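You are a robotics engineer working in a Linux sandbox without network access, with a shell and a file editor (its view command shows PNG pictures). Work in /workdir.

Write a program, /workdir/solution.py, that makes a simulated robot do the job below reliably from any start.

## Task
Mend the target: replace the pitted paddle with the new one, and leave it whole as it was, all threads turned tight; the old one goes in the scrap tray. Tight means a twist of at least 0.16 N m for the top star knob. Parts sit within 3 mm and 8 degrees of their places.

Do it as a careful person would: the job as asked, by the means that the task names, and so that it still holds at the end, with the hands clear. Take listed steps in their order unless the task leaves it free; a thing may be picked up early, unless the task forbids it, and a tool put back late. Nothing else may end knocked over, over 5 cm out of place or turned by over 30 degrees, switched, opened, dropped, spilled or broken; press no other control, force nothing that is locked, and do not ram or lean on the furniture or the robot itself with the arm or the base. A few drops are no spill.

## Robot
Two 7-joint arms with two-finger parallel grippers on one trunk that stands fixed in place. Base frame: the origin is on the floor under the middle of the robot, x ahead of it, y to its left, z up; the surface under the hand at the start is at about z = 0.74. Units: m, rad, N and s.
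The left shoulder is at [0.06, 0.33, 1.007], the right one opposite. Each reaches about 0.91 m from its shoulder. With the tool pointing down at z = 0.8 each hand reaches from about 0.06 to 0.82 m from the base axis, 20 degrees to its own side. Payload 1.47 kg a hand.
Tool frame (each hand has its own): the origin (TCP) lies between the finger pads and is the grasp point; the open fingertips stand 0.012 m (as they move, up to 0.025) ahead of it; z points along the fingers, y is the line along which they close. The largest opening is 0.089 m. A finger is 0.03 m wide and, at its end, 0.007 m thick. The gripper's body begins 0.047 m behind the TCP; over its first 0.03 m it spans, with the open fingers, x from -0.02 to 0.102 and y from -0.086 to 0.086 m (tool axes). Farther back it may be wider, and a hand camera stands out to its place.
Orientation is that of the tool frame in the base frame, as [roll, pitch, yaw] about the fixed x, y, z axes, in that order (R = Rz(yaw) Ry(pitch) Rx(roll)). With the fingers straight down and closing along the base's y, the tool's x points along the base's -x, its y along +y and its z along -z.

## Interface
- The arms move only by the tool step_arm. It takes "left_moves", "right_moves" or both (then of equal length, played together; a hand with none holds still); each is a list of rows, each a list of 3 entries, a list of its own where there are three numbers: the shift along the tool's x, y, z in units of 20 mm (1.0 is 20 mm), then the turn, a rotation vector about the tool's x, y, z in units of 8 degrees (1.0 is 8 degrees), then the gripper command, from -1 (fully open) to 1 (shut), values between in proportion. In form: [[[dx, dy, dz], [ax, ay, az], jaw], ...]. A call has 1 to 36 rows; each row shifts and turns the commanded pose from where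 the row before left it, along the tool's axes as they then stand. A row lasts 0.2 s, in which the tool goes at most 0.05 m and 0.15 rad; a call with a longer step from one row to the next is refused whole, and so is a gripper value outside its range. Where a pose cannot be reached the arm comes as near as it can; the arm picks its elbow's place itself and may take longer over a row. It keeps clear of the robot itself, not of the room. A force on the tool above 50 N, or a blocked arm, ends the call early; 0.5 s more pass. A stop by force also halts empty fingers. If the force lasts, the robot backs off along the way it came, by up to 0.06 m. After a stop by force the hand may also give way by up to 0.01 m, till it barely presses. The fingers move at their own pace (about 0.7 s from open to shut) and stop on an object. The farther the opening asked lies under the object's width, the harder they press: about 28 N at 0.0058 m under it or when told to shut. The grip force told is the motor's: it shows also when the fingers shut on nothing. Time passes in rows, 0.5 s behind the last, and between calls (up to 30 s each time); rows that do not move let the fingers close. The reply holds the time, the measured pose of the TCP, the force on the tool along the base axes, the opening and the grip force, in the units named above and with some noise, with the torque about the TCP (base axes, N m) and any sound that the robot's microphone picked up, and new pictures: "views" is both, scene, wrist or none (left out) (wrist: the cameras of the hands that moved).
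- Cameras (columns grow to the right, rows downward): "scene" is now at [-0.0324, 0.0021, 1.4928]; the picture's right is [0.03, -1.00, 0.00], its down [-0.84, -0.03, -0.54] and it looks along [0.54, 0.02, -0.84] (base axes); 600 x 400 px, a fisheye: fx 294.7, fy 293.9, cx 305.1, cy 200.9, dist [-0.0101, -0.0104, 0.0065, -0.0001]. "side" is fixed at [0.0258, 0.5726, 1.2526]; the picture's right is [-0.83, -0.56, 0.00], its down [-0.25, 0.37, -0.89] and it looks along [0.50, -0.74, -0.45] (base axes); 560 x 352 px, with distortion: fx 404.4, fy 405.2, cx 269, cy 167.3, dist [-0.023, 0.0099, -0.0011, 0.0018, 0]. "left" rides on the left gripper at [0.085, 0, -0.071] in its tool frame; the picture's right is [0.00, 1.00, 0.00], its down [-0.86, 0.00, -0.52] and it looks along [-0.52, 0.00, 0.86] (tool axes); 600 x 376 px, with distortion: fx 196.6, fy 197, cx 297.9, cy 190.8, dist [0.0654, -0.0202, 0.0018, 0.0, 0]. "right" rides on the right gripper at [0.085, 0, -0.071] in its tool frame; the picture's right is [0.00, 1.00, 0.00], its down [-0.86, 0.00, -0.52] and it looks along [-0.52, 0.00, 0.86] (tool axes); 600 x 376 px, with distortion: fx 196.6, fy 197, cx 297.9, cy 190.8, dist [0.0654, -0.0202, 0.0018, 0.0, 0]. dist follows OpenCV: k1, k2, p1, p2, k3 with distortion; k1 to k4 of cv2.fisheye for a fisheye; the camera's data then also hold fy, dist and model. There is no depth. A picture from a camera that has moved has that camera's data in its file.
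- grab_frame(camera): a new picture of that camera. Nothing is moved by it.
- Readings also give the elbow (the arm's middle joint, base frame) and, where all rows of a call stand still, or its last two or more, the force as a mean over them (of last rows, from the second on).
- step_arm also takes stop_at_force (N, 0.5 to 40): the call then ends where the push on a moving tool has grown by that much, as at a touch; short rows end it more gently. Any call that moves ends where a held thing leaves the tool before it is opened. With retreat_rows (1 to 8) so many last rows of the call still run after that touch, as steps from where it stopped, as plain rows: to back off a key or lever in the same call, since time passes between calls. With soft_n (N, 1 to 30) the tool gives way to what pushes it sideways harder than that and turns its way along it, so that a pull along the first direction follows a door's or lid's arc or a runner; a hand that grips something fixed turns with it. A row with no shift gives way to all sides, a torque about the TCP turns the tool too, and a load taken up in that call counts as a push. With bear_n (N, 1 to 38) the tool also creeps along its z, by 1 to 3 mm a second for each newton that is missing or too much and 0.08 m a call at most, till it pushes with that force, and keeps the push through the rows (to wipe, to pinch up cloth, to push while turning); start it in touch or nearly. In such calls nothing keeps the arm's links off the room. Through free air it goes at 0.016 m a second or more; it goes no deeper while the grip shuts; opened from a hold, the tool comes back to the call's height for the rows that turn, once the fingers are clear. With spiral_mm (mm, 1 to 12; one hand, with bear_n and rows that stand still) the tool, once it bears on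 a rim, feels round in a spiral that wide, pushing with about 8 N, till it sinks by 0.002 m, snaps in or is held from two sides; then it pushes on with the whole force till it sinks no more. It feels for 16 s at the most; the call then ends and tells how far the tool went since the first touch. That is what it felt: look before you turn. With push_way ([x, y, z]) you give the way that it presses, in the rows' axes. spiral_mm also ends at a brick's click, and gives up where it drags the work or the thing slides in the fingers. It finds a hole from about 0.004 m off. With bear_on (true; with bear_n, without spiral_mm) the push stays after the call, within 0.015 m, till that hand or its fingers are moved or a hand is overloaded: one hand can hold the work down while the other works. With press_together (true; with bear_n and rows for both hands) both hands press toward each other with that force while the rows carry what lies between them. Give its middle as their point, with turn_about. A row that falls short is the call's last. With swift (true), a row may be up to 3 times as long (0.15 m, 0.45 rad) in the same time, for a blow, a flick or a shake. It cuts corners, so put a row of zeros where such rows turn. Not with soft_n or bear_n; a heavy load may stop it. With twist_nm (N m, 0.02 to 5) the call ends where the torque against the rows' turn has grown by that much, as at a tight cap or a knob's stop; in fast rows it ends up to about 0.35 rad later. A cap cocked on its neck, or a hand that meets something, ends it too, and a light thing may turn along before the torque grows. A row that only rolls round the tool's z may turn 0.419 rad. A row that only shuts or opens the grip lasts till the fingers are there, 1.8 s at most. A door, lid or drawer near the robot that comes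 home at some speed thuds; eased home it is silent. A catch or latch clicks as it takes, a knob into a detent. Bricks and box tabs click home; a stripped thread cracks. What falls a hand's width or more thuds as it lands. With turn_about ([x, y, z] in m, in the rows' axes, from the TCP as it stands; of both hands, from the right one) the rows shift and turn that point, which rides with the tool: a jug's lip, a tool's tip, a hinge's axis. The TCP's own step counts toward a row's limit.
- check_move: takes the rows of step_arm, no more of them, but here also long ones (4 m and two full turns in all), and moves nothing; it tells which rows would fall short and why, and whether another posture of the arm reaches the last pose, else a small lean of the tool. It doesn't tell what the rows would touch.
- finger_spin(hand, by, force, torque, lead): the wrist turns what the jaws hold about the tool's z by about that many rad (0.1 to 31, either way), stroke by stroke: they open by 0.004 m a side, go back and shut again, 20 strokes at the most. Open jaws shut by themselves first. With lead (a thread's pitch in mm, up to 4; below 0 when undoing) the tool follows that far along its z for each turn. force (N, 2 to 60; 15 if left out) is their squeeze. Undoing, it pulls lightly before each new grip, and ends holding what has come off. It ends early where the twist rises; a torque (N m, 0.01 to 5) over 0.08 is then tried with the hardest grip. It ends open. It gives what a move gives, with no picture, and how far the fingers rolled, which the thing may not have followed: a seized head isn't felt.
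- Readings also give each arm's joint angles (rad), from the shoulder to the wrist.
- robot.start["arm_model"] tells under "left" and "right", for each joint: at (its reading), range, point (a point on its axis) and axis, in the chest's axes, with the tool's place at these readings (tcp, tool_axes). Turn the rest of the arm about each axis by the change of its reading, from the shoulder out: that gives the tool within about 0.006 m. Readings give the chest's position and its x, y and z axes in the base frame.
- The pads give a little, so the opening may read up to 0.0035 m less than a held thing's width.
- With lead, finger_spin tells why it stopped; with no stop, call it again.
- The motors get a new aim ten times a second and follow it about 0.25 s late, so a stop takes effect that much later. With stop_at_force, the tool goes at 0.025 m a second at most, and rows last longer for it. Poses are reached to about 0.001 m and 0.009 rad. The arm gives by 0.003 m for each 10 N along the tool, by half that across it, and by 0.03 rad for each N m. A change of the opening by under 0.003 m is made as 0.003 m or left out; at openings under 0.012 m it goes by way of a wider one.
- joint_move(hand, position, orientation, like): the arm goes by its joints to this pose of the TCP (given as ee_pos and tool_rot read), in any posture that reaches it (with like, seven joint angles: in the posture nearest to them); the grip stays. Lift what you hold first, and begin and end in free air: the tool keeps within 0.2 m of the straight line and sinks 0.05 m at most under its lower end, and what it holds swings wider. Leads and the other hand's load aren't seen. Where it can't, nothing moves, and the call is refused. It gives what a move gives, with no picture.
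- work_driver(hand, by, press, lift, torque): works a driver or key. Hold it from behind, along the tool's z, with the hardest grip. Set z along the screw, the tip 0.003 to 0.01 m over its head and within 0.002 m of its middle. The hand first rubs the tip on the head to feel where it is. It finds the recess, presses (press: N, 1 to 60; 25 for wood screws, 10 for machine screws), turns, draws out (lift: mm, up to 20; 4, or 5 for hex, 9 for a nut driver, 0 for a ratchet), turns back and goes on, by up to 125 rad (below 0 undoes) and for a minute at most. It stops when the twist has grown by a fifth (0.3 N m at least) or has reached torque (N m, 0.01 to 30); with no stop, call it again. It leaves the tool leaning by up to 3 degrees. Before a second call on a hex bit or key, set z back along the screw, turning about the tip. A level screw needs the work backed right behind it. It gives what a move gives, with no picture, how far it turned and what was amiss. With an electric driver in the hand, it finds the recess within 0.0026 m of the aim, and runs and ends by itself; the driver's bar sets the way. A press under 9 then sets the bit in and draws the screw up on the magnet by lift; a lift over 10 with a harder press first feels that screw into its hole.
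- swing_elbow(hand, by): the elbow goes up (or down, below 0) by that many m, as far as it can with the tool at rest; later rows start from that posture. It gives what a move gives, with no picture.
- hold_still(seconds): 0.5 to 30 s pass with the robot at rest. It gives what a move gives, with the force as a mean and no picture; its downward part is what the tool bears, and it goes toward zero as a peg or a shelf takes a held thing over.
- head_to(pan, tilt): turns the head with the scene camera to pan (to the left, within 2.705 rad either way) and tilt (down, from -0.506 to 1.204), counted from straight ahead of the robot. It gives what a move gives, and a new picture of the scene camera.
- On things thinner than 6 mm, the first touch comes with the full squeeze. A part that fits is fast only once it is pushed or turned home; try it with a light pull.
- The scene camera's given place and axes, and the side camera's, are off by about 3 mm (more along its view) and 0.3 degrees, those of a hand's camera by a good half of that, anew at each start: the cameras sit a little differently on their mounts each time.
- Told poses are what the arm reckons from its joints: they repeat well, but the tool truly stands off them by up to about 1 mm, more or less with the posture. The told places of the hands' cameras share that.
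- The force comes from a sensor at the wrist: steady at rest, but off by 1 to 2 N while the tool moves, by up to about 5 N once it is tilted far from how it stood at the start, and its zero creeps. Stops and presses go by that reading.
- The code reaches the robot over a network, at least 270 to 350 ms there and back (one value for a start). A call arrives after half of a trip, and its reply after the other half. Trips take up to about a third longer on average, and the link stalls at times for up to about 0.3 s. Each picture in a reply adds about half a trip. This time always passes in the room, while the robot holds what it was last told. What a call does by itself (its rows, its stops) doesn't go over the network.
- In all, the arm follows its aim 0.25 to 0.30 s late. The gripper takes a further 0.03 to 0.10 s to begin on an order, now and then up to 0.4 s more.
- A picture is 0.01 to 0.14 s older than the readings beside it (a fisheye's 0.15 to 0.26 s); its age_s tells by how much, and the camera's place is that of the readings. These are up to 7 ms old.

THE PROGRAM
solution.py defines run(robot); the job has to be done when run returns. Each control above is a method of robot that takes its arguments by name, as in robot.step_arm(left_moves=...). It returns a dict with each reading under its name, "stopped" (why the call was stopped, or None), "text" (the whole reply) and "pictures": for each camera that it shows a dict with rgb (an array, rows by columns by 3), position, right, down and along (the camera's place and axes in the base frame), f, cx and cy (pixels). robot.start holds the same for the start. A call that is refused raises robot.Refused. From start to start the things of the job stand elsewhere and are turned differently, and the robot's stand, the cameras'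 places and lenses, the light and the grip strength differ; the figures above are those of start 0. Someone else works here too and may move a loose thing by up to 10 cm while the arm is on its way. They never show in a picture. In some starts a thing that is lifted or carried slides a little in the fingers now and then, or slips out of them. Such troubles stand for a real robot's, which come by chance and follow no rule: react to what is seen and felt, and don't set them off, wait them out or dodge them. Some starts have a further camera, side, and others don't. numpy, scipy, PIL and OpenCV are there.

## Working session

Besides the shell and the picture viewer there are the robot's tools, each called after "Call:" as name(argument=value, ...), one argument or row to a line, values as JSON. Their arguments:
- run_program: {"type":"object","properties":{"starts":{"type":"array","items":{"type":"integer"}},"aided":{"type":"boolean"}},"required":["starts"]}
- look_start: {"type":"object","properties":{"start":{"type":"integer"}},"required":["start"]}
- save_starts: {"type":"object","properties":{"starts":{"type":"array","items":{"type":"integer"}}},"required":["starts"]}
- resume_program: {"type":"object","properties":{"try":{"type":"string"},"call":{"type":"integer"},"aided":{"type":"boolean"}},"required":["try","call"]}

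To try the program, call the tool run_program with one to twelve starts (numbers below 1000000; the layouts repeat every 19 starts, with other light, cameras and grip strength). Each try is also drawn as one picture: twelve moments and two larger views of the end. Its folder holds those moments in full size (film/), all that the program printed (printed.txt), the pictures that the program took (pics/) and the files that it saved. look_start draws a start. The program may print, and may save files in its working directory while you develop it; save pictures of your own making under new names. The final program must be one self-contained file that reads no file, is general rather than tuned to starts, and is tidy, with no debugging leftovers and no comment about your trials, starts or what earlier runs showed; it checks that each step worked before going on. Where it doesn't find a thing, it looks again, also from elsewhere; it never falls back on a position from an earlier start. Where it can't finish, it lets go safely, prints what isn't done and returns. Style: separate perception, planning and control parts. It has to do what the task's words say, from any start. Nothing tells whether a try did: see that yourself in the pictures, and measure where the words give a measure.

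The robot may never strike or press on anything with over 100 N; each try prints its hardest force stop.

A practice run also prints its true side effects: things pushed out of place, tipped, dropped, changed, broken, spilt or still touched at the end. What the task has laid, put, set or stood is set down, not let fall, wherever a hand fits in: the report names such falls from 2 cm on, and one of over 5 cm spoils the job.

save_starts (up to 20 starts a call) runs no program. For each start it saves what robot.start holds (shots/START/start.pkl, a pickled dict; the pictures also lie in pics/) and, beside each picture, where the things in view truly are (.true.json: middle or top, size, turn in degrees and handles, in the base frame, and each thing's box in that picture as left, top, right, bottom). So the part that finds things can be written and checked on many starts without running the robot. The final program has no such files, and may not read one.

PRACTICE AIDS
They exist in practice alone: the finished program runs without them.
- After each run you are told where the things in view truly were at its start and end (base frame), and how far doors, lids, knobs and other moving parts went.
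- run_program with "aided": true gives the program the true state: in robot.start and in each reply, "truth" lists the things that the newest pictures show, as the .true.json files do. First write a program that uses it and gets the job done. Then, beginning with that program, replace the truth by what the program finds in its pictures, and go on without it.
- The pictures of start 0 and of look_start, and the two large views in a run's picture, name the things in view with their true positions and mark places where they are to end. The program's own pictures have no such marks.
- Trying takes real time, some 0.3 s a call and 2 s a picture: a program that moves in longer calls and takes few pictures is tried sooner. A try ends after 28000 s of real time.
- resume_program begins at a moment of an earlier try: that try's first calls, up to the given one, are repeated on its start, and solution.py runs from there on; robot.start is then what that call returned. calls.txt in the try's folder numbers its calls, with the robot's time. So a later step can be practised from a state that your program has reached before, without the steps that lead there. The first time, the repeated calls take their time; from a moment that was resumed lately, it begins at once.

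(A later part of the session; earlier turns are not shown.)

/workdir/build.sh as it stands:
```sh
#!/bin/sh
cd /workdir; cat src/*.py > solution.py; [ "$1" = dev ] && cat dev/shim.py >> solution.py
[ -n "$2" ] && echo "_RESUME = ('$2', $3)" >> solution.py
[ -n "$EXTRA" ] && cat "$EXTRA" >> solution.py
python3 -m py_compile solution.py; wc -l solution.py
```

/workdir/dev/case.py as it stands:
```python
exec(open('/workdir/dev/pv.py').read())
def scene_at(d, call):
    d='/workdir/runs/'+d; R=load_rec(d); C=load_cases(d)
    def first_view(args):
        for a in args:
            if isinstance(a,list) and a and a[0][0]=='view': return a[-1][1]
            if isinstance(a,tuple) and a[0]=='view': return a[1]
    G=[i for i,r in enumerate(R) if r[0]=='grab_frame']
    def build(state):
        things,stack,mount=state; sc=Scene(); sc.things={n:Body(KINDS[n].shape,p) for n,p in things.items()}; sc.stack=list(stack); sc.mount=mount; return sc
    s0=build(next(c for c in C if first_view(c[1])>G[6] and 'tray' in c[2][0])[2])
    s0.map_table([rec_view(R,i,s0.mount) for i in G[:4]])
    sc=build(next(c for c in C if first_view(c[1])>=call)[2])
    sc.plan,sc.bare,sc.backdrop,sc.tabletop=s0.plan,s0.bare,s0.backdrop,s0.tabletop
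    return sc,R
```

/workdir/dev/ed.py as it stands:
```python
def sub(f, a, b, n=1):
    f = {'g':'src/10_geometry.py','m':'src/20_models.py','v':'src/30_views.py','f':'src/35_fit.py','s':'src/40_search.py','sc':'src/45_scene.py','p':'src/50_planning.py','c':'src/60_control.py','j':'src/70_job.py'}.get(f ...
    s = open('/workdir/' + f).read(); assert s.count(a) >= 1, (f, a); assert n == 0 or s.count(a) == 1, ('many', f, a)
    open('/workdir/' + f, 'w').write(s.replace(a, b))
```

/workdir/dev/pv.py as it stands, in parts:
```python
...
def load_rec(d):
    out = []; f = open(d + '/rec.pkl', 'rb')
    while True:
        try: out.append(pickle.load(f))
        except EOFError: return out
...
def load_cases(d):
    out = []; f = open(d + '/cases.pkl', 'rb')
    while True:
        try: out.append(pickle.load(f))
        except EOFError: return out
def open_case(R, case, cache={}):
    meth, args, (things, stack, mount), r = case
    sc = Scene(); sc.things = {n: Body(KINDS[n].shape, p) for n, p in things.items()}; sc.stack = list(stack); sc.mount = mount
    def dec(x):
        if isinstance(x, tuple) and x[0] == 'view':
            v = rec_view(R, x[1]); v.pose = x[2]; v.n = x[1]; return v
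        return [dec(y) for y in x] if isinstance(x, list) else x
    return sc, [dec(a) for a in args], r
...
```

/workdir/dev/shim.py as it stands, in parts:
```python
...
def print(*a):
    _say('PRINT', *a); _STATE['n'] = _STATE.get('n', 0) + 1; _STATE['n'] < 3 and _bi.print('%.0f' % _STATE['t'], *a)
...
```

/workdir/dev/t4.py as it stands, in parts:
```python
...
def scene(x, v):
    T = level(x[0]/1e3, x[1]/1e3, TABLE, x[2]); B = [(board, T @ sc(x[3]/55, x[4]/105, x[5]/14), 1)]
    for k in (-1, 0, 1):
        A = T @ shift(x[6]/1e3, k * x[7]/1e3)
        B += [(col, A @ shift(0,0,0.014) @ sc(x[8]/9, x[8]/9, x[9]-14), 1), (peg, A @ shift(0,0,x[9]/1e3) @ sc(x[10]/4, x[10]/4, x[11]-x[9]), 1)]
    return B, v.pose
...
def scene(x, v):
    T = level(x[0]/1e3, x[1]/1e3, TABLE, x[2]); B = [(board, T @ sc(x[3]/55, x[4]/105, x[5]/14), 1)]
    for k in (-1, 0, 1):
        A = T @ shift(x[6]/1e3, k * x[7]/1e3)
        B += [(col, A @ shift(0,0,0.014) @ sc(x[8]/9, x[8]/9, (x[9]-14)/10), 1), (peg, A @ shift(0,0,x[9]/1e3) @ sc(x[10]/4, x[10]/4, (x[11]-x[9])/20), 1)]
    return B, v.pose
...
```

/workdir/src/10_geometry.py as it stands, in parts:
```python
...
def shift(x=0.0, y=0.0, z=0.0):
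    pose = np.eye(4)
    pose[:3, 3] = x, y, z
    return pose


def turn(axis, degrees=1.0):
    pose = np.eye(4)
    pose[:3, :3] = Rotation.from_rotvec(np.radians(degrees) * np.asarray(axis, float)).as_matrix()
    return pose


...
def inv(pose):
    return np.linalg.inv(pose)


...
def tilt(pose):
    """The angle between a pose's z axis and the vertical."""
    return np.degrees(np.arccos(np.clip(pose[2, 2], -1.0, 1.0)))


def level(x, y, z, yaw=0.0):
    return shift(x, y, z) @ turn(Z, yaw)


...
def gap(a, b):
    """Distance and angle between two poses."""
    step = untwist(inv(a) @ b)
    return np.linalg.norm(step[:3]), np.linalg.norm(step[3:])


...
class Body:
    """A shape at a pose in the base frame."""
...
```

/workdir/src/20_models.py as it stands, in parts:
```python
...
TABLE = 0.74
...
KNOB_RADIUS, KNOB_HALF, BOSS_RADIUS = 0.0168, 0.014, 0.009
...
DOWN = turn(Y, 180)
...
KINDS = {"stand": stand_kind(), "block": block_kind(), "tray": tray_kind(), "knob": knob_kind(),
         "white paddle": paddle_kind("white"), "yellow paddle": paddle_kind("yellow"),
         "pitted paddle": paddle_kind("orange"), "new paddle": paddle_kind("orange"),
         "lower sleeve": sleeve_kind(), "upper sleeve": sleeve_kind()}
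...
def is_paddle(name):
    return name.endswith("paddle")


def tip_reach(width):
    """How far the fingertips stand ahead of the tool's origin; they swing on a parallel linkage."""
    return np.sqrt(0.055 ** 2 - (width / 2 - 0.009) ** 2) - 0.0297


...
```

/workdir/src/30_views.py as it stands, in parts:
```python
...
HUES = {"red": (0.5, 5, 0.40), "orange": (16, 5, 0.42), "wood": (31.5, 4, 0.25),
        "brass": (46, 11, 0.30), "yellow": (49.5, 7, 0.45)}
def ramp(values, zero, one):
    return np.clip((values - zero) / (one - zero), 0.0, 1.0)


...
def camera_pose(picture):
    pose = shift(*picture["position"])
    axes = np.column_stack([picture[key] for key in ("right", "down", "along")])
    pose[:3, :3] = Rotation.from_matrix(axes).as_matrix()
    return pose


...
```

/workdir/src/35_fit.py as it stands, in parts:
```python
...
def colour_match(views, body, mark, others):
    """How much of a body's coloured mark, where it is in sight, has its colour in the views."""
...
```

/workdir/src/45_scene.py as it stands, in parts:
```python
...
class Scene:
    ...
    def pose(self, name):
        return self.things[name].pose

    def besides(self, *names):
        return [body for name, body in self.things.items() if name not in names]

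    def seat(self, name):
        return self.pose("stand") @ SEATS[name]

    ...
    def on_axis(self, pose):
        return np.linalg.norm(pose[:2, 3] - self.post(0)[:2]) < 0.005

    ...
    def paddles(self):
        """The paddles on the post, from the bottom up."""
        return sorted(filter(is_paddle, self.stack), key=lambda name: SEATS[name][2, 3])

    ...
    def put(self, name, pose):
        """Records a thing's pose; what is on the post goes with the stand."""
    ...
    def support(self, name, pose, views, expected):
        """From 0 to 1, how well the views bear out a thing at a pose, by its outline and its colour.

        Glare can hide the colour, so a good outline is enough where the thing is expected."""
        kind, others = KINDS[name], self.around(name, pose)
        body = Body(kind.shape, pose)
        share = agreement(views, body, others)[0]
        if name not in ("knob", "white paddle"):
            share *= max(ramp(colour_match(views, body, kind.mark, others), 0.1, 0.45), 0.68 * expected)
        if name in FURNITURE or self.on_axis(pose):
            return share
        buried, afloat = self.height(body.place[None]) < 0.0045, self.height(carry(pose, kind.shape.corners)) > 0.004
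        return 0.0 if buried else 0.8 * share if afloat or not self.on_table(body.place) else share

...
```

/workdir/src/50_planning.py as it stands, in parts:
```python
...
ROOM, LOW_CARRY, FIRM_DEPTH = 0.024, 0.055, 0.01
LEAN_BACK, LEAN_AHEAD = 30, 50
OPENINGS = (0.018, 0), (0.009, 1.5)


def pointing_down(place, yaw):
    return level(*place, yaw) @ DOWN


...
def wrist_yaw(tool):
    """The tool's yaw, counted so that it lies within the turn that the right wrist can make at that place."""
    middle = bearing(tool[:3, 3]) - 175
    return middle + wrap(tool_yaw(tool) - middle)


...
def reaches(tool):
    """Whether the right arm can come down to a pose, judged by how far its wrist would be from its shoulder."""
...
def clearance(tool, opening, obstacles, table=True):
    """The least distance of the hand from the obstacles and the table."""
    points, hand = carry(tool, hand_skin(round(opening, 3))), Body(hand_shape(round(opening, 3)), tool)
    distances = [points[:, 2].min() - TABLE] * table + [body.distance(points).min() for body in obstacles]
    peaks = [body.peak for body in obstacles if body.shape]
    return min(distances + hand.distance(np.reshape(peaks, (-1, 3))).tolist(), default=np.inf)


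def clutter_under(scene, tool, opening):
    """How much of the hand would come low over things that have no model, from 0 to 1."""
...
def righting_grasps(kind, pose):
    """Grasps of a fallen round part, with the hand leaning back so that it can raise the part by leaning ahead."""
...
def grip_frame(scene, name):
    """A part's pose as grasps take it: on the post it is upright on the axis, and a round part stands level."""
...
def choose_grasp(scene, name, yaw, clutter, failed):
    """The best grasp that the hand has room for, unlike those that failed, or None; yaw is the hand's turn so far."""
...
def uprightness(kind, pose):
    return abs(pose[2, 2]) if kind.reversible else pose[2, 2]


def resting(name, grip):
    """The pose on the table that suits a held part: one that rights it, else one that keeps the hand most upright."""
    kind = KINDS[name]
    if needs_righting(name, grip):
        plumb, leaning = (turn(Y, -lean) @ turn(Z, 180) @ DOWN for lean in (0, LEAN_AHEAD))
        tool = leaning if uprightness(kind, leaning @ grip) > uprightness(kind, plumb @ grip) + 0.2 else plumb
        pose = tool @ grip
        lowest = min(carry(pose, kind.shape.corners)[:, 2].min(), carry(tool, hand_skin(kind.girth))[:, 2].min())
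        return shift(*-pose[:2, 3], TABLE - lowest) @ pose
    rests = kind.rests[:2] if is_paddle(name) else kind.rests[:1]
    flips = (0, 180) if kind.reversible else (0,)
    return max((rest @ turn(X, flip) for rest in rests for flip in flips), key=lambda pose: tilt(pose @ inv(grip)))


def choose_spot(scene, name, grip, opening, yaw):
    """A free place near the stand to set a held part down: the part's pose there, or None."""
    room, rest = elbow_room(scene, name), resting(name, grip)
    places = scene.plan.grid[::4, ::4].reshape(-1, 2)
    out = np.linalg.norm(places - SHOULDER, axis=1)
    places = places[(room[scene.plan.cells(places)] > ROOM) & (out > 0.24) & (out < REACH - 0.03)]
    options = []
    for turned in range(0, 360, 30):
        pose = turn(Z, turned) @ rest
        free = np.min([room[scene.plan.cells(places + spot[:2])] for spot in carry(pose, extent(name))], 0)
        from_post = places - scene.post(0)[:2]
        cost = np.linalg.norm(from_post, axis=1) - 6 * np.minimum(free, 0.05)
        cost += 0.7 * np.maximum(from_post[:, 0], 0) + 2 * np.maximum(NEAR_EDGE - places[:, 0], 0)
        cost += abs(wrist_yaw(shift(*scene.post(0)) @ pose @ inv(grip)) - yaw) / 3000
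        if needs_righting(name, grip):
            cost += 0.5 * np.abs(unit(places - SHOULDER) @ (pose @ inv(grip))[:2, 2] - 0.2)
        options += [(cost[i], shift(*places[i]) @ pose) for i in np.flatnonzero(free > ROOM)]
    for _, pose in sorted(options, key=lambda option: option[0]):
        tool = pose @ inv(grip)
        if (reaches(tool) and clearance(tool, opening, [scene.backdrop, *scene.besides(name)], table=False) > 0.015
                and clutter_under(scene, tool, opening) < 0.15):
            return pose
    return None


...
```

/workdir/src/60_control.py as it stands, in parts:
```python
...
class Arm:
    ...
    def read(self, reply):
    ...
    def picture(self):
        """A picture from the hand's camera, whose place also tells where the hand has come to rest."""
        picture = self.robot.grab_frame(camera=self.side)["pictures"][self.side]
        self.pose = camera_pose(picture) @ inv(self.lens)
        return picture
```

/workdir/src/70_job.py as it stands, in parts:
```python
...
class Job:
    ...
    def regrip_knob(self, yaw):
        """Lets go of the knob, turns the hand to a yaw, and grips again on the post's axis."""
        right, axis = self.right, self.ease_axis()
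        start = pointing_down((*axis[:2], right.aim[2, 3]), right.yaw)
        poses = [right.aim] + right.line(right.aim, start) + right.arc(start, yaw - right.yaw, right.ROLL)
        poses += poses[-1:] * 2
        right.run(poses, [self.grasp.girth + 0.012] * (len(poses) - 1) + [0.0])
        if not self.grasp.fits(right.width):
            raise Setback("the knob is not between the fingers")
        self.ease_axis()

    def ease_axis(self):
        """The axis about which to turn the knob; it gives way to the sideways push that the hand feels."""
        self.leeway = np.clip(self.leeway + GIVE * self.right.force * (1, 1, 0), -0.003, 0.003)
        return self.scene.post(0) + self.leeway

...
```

View /tmp/knob_base.png

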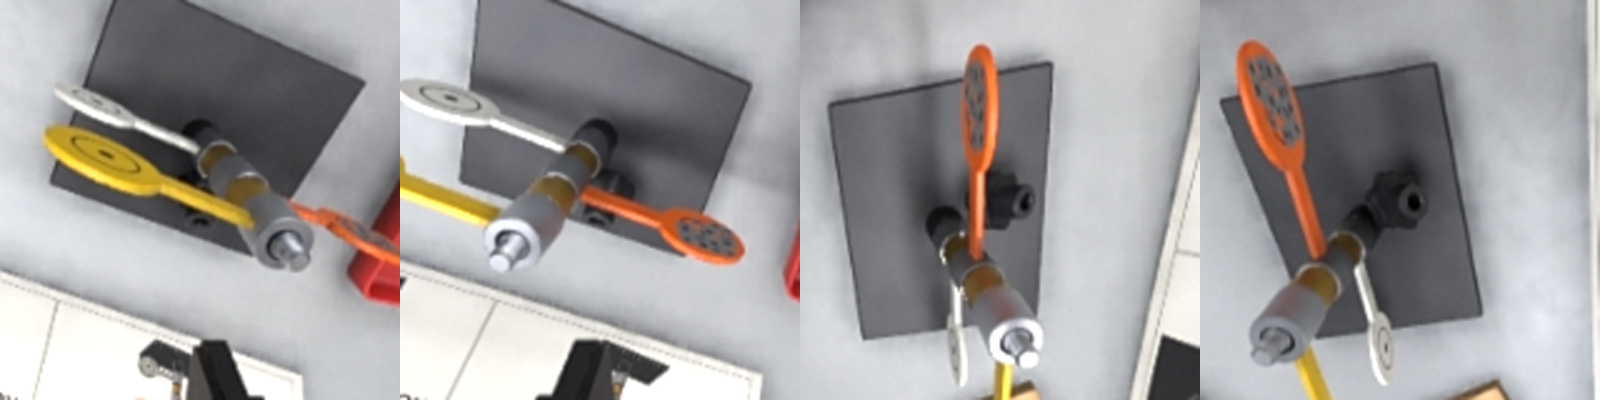

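```bash
cd /workdir; cat > /tmp/e.py <<'EOF'
exec(open('/workdir/dev/ed.py').read())
sub('j','''        """Lets go of the knob, turns the hand to a yaw, and grips again on the post's axis."""
        right, axis = self.right, self.ease_axis()
        start = pointing_down((*axis[:2], right.aim[2, 3]), right.yaw)
''','''        """Lets go of the knob, turns the hand to a yaw, and grips again on the post's axis, clear of the paddles."""
        right, axis = self.right, self.ease_axis()
        lowest = self.scene.seat("knob")[2, 3] + tip_reach(self.grasp.girth) - 0.004
        start = pointing_down((*axis[:2], max(right.aim[2, 3], lowest)), right.yaw)
''')
sub('c','''        self.pose = camera_pose(picture) @ inv(self.lens)
''','''        self.pose = camera_pose(picture) @ inv(self.lens)
        if gap(self.pose, self.aim)[0] > 0.0018:
            self.aim = shift(*self.place - self.aim[:3, 3]) @ self.aim
''')
sub('p','''        plumb, leaning = (turn(Y, -lean) @ turn(Z, 180) @ DOWN for lean in (0, LEAN_AHEAD))
        tool = leaning if uprightness(kind, leaning @ grip) > uprightness(kind, plumb @ grip) + 0.2 else plumb
''','''        plumb, leaning = (turn(Y, -lean) @ turn(Z, 180) @ DOWN for lean in (0, LEAN_AHEAD))
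        before, after = (standing_tilt(kind, tool @ grip) for tool in (plumb, leaning))
        tool = leaning if after < kind.topples or after < before - 20 > 90 else plumb
''')
EOF
grep -n "uprightness" src/*.py; cat dev/ed.py
cat > /tmp/k.py <<'EOF'
exec(open('/workdir/dev/pv.py').read())
import random, multiprocessing as mp
def work(d):
    out=[]
    try: R=load_rec(d); C=[c for c in load_cases(d) if c[0]=='refine' and c[1][0]=='knob' and c[3][1]>0.55]
    except Exception as e: return out
    random.seed(0); random.shuffle(C)
    for c in C[:25]:
        sc,args,r=open_case(R,c); views=args[2]
        T=[t for v in views for t in v.truth if t['name']=='top star knob']
        e=np.linalg.norm(np.array(T[-1]['centre'])-r[0][:3,3]) if T else 1.0
        k=KINDS['knob']
        out.append((d[-14:],views[-1].n,round(r[1],2),round(e*1000),round(float(colour_match(views,Body(k.shape,r[0]),k.mark,sc.besides('knob'))),2),bool(sc.on_axis(r[0])),len(views)))
    return out
ds=[d for d in sorted(glob.glob('/workdir/runs/*')) if d[14:17]>='028' and os.path.exists(d+'/cases.pkl')]
with mp.Pool(os.cpu_count()) as p: O=sum(p.map(work,ds),[])
good=[o for o in O if o[3]<5]; bad=[o for o in O if o[3]>25]
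print(len(good),len(bad)); print('good',np.percentile([o[4] for o in good],[0,1,5,10,25,50])); print(sorted(good,key=lambda o:o[4])[:15]); print('bad',sorted(bad,key=lambda o:-o[4])[:60])
EOF
nproc; timeout 560 python3 /tmp/k.py
```

```text
src/50_planning.py:220:def uprightness(kind, pose):
src/50_planning.py:229:        tool = leaning if uprightness(kind, leaning @ grip) > uprightness(kind, plumb @ grip) + 0.2 else plumb
def sub(f, a, b, n=1):
    f = {'g':'src/10_geometry.py','m':'src/20_models.py','v':'src/30_views.py','f':'src/35_fit.py','s':'src/40_search.py','sc':'src/45_scene.py','p':'src/50_planning.py','c':'src/60_control.py','j':'src/70_job.py'}.get(f, f)
    s = open('/workdir/' + f).read(); assert s.count(a) >= 1, (f, a); assert n == 0 or s.count(a) == 1, ('many', f, a)
    open('/workdir/' + f, 'w').write(s.replace(a, b))
2
276 56
good [0.18  0.62  0.91  0.975 0.99  1.   ]
[('ns/040_start12', 138, np.float64(0.96), 2, 0.18, False, 1), ('ns/041_start12', 144, np.float64(0.97), 2, 0.25, False, 1), ('ns/040_start12', 140, np.float64(0.92), 2, 0.59, False, 2), ('ns/041_start12', 146, np.float64(0.93), 2, 0.63, False, 2), ('ns/030_start66', 215, np.float64(0.57), 4, 0.74, False, 2), ('ns/030_start66', 215, np.float64(0.74), 4, 0.75, False, 2), ('ns/040_start14', 136, np.float64(0.98), 2, 0.75, False, 1), ('ns/030_start66', 215, np.float64(0.98), 2, 0.77, False, 2), ('uns/040_start5', 157, np.float64(0.58), 2, 0.81, False, 2), ('ns/030_start66', 193, np.float64(0.59), 4, 0.84, False, 2), ('ns/030_start66', 193, np.float64(0.91), 2, 0.86, False, 2), ('ns/030_start66', 193, np.float64(0.91), 1, 0.86, False, 2), ('ns/028_start68', 226, np.float64(0.58), 3, 0.87, False, 2), ('ns/040_start14', 138, np.float64(0.98), 1, 0.88, False, 2), ('ns/028_start68', 226, np.float64(0.7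), 3, 0.92, False, 2)]
bad [('uns/040_start4', 128, np.float64(0.9), 308, 1.0, False, 2), ('uns/040_start7', 80, np.float64(0.56), 288, 1.0, False, 2), ('ns/040_start14', 110, np.float64(0.59), 301, 0.99, False, 2), ('ns/040_start14', 110, np.float64(0.63), 302, 0.99, False, 2), ('uns/040_start7', 134, np.float64(0.58), 285, 0.99, False, 2), ('uns/040_start4', 313, np.float64(0.57), 239, 0.97, False, 2), ('uns/040_start4', 253, np.float64(0.59), 238, 0.95, False, 2), ('uns/040_start4', 366, np.float64(0.61), 240, 0.87, False, 2), ('ns/040_start14', 169, np.float64(0.58), 265, 0.86, False, 2), ('uns/040_start4', 223, np.float64(0.76), 282, 0.85, False, 1), ('uns/040_start4', 408, np.float64(0.69), 279, 0.85, False, 1), ('uns/040_start4', 398, np.float64(0.6), 241, 0.84, False, 2), ('uns/040_start4', 317, np.float64(0.56), 281, 0.83, False, 2), ('uns/040_start4', 317, np.float64(0.7), 283, 0.83, False, 2), ('ns/028_start68', 270, np.float64(0.57), 264, 0.82, False, 2), ('ns/040_start14', 110, np.float64(0.55), 267, 0.8, False, 2), ('uns/040_start4', 406, np.float64(0.66), 278, 0.8, False, 2), ('uns/040_start2', 258, np.float64(0.58), 190, 0.78, False, 2), ('uns/040_start4', 346, np.float64(0.58), 277, 0.78, False, 2), ('ns/040_start14', 110, np.float64(0.57), 277, 0.75, False, 2), ('ns/040_start14', 110, np.float64(0.61), 267, 0.74, False, 2), ('ns/040_start14', 110, np.float64(0.57), 275, 0.73, False, 2), ('ns/040_start14', 110, np.float64(0.6), 276, 0.73, False, 2), ('uns/040_start4', 406, np.float64(0.55), 269, 0.71, False, 2), ('uns/040_start4', 350, np.float64(0.58), 268, 0.69, False, 2), ('uns/040_start4', 286, np.float64(0.59), 269, 0.66, False, 2), ('uns/040_start4', 286, np.float64(0.56), 279, 0.64, False, 2), ('uns/040_start4', 406, np.float64(0.56), 278, 0.57, False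, 2), ('uns/041_start2', 425, np.float64(0.61), 375, 0.52, False, 2), ('uns/040_start4', 374, np.float64(0.64), 276, 0.51, False, 2), ('uns/041_start2', 372, np.float64(0.69), 363, 0.51, False, 2), ('uns/040_start4', 374, np.float64(0.71), 277, 0.5, False, 2), ('uns/041_start2', 425, np.float64(0.75), 381, 0.47, False, 2), ('uns/041_start2', 271, np.float64(0.78), 383, 0.46, False, 2), ('uns/041_start2', 425, np.float64(0.75), 379, 0.46, False, 2), ('uns/041_start2', 207, np.float64(0.71), 379, 0.46, False, 2), ('uns/041_start2', 469, np.float64(0.77), 381, 0.44, False, 2), ('uns/041_start2', 425, np.float64(0.56), 382, 0.41, False, 2), ('uns/041_start2', 302, np.float64(0.58), 366, 0.4, False, 2), ('uns/041_start2', 399, np.float64(0.55), 370, 0.4, False, 2), ('uns/041_start2', 212, np.float64(0.61), 372, 0.39, False, 2), ('uns/041_start2', 399, np.float64(0.62), 368, 0.39, False, 2), ('uns/040_start4', 374, np.float64(0.55), 276, 0.38, False, 2), ('uns/041_start2', 239, np.float64(0.57), 371, 0.38, False, 2), ('uns/041_start2', 372, np.float64(0.61), 370, 0.37, False, 2), ('uns/041_start2', 447, np.float64(0.59), 368, 0.36, False, 2), ('uns/041_start2', 399, np.float64(0.61), 368, 0.36, False, 2), ('ns/028_start68', 270, np.float64(0.6), 211, 0.35, True, 2), ('uns/041_start2', 207, np.float64(0.56), 374, 0.33, False, 2), ('uns/041_start2', 207, np.float64(0.58), 371, 0.29, False, 2), ('uns/040_start4', 128, np.float64(0.58), 212, 0.28, False, 2), ('uns/041_start2', 210, np.float64(0.77), 373, 0.28, False, 1), ('ns/028_start68', 270, np.float64(0.62), 214, 0.16, True, 2), ('uns/041_start2', 239, np.float64(0.57), 373, 0.14, False, 2), ('uns/041_start2', 271, np.float64(0.62), 382, 0.11, False, 2), ('uns/041_start2', 399, np.float64(0.59), 386, 0.1, False, 2)]
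```

```bash
cd /workdir; for d in runs/0[12]*_start* runs/03[0-5]_start*; do f=$d/printed.txt; [ -f $d/trace.txt ] && f=$d/trace.txt; grep -hE "slipped|not in the fingers|did not come along" $f 2>/dev/null | head -2 | sed "s|^|${d#runs/} |" | cut -c1-150; done; ls -d runs/0[12]*_start* runs/03[0-5]_start* | wc -l; cat dev/extra_drop.py
```

```text
013_start1  117.7 PRINT Trying to unscrew the knob: the part slipped out of the fingers
018_start25  312.6 PRINT Trying to put on the new paddle: the part slipped out of the fingers
018_start25  339.9 PRINT Trying to put on the new paddle: the part slipped out of the fingers
018_start33  315.7 PRINT Trying to put on the new paddle: the part slipped out of the fingers
019_start53  423.4 PRINT Trying to put back the yellow paddle: the part slipped out of the fingers
023_start50  365.6 PRINT Trying to put back the sleeve: the part slipped out of the fingers
024_start55  291.9 PRINT Trying to put on the new paddle: the part slipped out of the fingers
024_start7  290.4 PRINT Trying to put on the new paddle: the part slipped out of the fingers
027_start68  389.9 PRINT Trying to put back the yellow paddle: the part slipped out of the fingers
027_start71  303.9 PRINT Trying to put on the new paddle: the part slipped out of the fingers
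028_start68  389.9 PRINT Trying to put back the yellow paddle: the part slipped out of the fingers
031_start81  203.2 PRINT Trying to take off the yellow paddle: the part slipped out of the fingers
032_start110  312.7 PRINT Trying to put on the new paddle: the part slipped out of the fingers
032_start123  340.7 PRINT Trying to put back the sleeve: the part slipped out of the fingers
032_start126  351.4 PRINT Trying to put back the sleeve: the part slipped out of the fingers
033_start205 Trying to put on the new paddle: the part slipped out of the fingers
033_start205 Trying to put back the yellow paddle: the part slipped out of the fingers
033_start206 Trying to put back the yellow paddle: the part slipped out of the fingers
033_start206 Trying to put back the yellow paddle: the part slipped out of the fingers
034_start213 Trying to put back the yellow paddle: the part slipped out of the fingers
034_start216 Trying to put on the new paddle: the part slipped out of the fingers
034_start223 Trying to put back the sleeve: the part slipped out of the fingers
035_start210  409.3 PRINT Trying to put back the sleeve: the part slipped out of the fingers
035_start210  484.2 PRINT Trying to put back the yellow paddle: the part slipped out of the fingers
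136
def _drop(job, name, height, lean=0):
    job.pick(name)
    pose = choose_spot(job.scene, name, job.grip, job.grasp.opening, job.right.yaw)
    tool = shift(z=height) @ pose @ turn(Y, lean) @ inv(job.grip)
    job.go_above(tool); job.right.move(tool); job.let_go(); job.right.follow([job.right.aim] * 5); job.go_above(job.right.aim); job.view()
    _say('DROP', name, height, [(t['centre'], t['yaw'], t['tilt']) for t in _STATE['truth'] if t['name'] == _NAMES[name] and t['centre'][2] < 0.79], pose[:3, 3])
    job.mislaid.add(name)
_steps = Job.steps
def _st(self):
    s = _steps(self); k = int(abs(self.robot.start['right_ee_pos'][0]) * 1e4) % 3
    return s[:1] + [('drop knob', lambda: _drop(self, 'knob', (0.03, 0.06, 0.1)[k], 8)), s[2], ('drop sleeve', lambda: _drop(self, 'upper sleeve', (0.06, 0.1, 0.03)[k], 15))] + s[4:]
Job.steps = _st
```

```bash
cd /workdir; cat > /tmp/e.py <<'EOF'
exec(open('/workdir/dev/ed.py').read())
sub('j','''        """Lets go of the knob, turns the hand to a yaw, and grips again on the post's axis."""
        right, axis = self.right, self.ease_axis()
        start = pointing_down((*axis[:2], right.aim[2, 3]), right.yaw)
''','''        """Lets go of the knob, turns the hand to a yaw, and grips again on the post's axis, clear of the paddles."""
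        right, axis = self.right, self.ease_axis()
        lowest = self.scene.seat("knob")[2, 3] + tip_reach(self.grasp.girth) - 0.004
        start = pointing_down((*axis[:2], max(right.aim[2, 3], lowest)), right.yaw)
''')
sub('c','''        self.pose = camera_pose(picture) @ inv(self.lens)
''','''        self.pose = camera_pose(picture) @ inv(self.lens)
        if gap(self.pose, self.aim)[0] > 0.0018:
            self.aim = shift(*self.place - self.aim[:3, 3]) @ self.aim
''')
sub('p','''def uprightness(kind, pose):
    return abs(pose[2, 2]) if kind.reversible else pose[2, 2]
''','''def off_upright(kind, pose):
    return min(tilt(pose), 180 - tilt(pose)) if kind.reversible else tilt(pose)
''')
sub('p','''        tool = leaning if uprightness(kind, leaning @ grip) > uprightness(kind, plumb @ grip) + 0.2 else plumb
''','''        before, after = (off_upright(kind, tool @ grip) for tool in (plumb, leaning))
        tool = leaning if any(after < angle < before for angle in TIPPING) else plumb
''')
sub('p','''LEAN_BACK, LEAN_AHEAD = 30, 50
''','''LEAN_BACK, LEAN_AHEAD = 30, 50
TIPPING = 28, 120  # The tilts at which a round part topples: between its foot and its side, and its side and its top.
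''')
sub('p','''    """A free place near the stand to set a held part down: the part's pose there, or None."""
''','''    """A free place near the stand to set a held part down: the part's pose there, or None.

    If the part will still have to be righted, there must be room for that too."""
''')
sub('p','''        tool = pose @ inv(grip)
        if (reaches(tool) and clearance(tool, opening, [scene.backdrop, *scene.besides(name)], table=False) > 0.015
                and clutter_under(scene, tool, opening) < 0.15):
            return pose
    return None
''','''        tools = [pose @ inv(grip)]
        if not is_paddle(name) and tilt(pose) > 45:
            tools.append(pose @ next(righting_grasps(KINDS[name], pose)).local)
        if all(map(reaches, tools)) and all(has_room(scene, name, tool, opening) for tool in tools):
            return pose
    return None


def has_room(scene, name, tool, opening):
    return (clearance(tool, opening, [scene.backdrop, *scene.besides(name)], table=False) > 0.015
            and clutter_under(scene, tool, opening) < 0.15)
''')
sub('sc','''        if name not in ("knob", "white paddle"):
            share *= max(ramp(colour_match(views, body, kind.mark, others), 0.1, 0.45), 0.68 * expected)
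''','''        if kind.mark.tints[0] in HUES:
            share *= max(ramp(colour_match(views, body, kind.mark, others), 0.1, 0.45), 0.68 * expected)
        elif name != "white paddle" and not expected:
            share *= np.clip(colour_match(views, body, kind.mark, others) + 0.25, 0.72, 1.0)
''')
EOF
python3 /tmp/e.py; sed -n '/def support/,/def height/p' src/45_scene.py
```

```text
    def support(self, name, pose, views, expected):
        """From 0 to 1, how well the views bear out a thing at a pose, by its outline and its colour.

        Glare can hide the colour, so a good outline is enough where the thing is expected."""
        kind, others = KINDS[name], self.around(name, pose)
        body = Body(kind.shape, pose)
        share = agreement(views, body, others)[0]
        if kind.mark.tints[0] in HUES:
            share *= max(ramp(colour_match(views, body, kind.mark, others), 0.1, 0.45), 0.68 * expected)
        elif name != "white paddle" and not expected:
            share *= np.clip(colour_match(views, body, kind.mark, others) + 0.25, 0.72, 1.0)
        if name in FURNITURE or self.on_axis(pose):
            return share
        buried, afloat = self.height(body.place[None]) < 0.0045, self.height(carry(pose, kind.shape.corners)) > 0.004
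        return 0.0 if buried else 0.8 * share if afloat or not self.on_table(body.place) else share

    def height(self, points):
```

```bash
cd /workdir; cat > /tmp/e.py <<'EOF'
exec(open('/workdir/dev/ed.py').read())
sub('sc','''        if kind.mark.tints[0] in HUES:
            share *= max(ramp(colour_match(views, body, kind.mark, others), 0.1, 0.45), 0.68 * expected)
        elif name != "white paddle" and not expected:
            share *= np.clip(colour_match(views, body, kind.mark, others) + 0.25, 0.72, 1.0)
''','''        if name == "knob":
            share *= 1.0 if expected else np.clip(colour_match(views, body, kind.mark, others) + 0.25, 0.72, 1.0)
        elif name != "white paddle":
            share *= max(ramp(colour_match(views, body, kind.mark, others), 0.1, 0.45), 0.68 * expected)
''')
EOF
python3 /tmp/e.py
cat > /tmp/a.py <<'EOF'
exec(open('/workdir/dev/case.py').read())
import time
for run,call in (('041_start5',144),('041_start5',168),('041_start5',191)):
    sc,R=scene_at(run,call)
    for it in range(3):
        t=time.time(); g=choose_grasp(sc,'knob',-90,[],[])
        tool=grip_frame(sc,'knob')@g.local
        print(run,call,'tilt %.0f'%tilt(sc.pose('knob')),sc.pose('knob')[:3,3],'grasp lean %.0f'%(180-tilt(tool)),g.makeshift,'%.1fs'%(time.time()-t))
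        if tilt(sc.pose('knob'))<20: break
        t=time.time(); pose=choose_spot(sc,'knob',inv(g.local),g.opening,wrist_yaw(tool))
        print('    spot',pose[:3,3],'tilt %.0f'%tilt(pose),'hand lean %.0f'%(180-tilt(pose@g.local)),'%.1fs'%(time.time()-t))
        sc.put('knob',pose if tilt(pose)>45 else level(*pose[:2,3],TABLE+KNOB_HALF))
EOF
python3 /tmp/a.py
```

```text
041_start5 144 tilt 92 [0.562 0.043 0.757] grasp lean 0 True 0.4s
    spot [ 0.492 -0.096  0.757] tilt 92 hand lean 0 1.5s
041_start5 144 tilt 92 [ 0.492 -0.096  0.757] grasp lean 30 False 0.0s
    spot [ 0.66  -0.216  0.756] tilt 12 hand lean 50 0.1s
041_start5 144 tilt 0 [ 0.66  -0.216  0.754] grasp lean 0 False 0.1s
041_start5 168 tilt 93 [ 0.491 -0.073  0.756] grasp lean 0 False 0.1s
    spot [ 0.492 -0.06   0.757] tilt 93 hand lean 0 1.4s
041_start5 168 tilt 93 [ 0.492 -0.06   0.757] grasp lean 30 False 0.0s
    spot [ 0.66  -0.216  0.756] tilt 13 hand lean 50 0.1s
041_start5 168 tilt 0 [ 0.66  -0.216  0.754] grasp lean 0 False 0.1s
041_start5 191 tilt 94 [ 0.505 -0.056  0.757] grasp lean 0 False 0.1s
    spot [ 0.492 -0.06   0.757] tilt 94 hand lean 0 1.9s
041_start5 191 tilt 94 [ 0.492 -0.06   0.757] grasp lean 30 False 0.0s
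    spot [ 0.66  -0.216  0.756] tilt 14 hand lean 50 0.1s
041_start5 191 tilt 0 [ 0.66  -0.216  0.754] grasp lean 0 False 0.1s
```

```bash
cd /workdir; EXTRA=dev/extra_drop.py ./build.sh dev
```

```text
2113 solution.py
```

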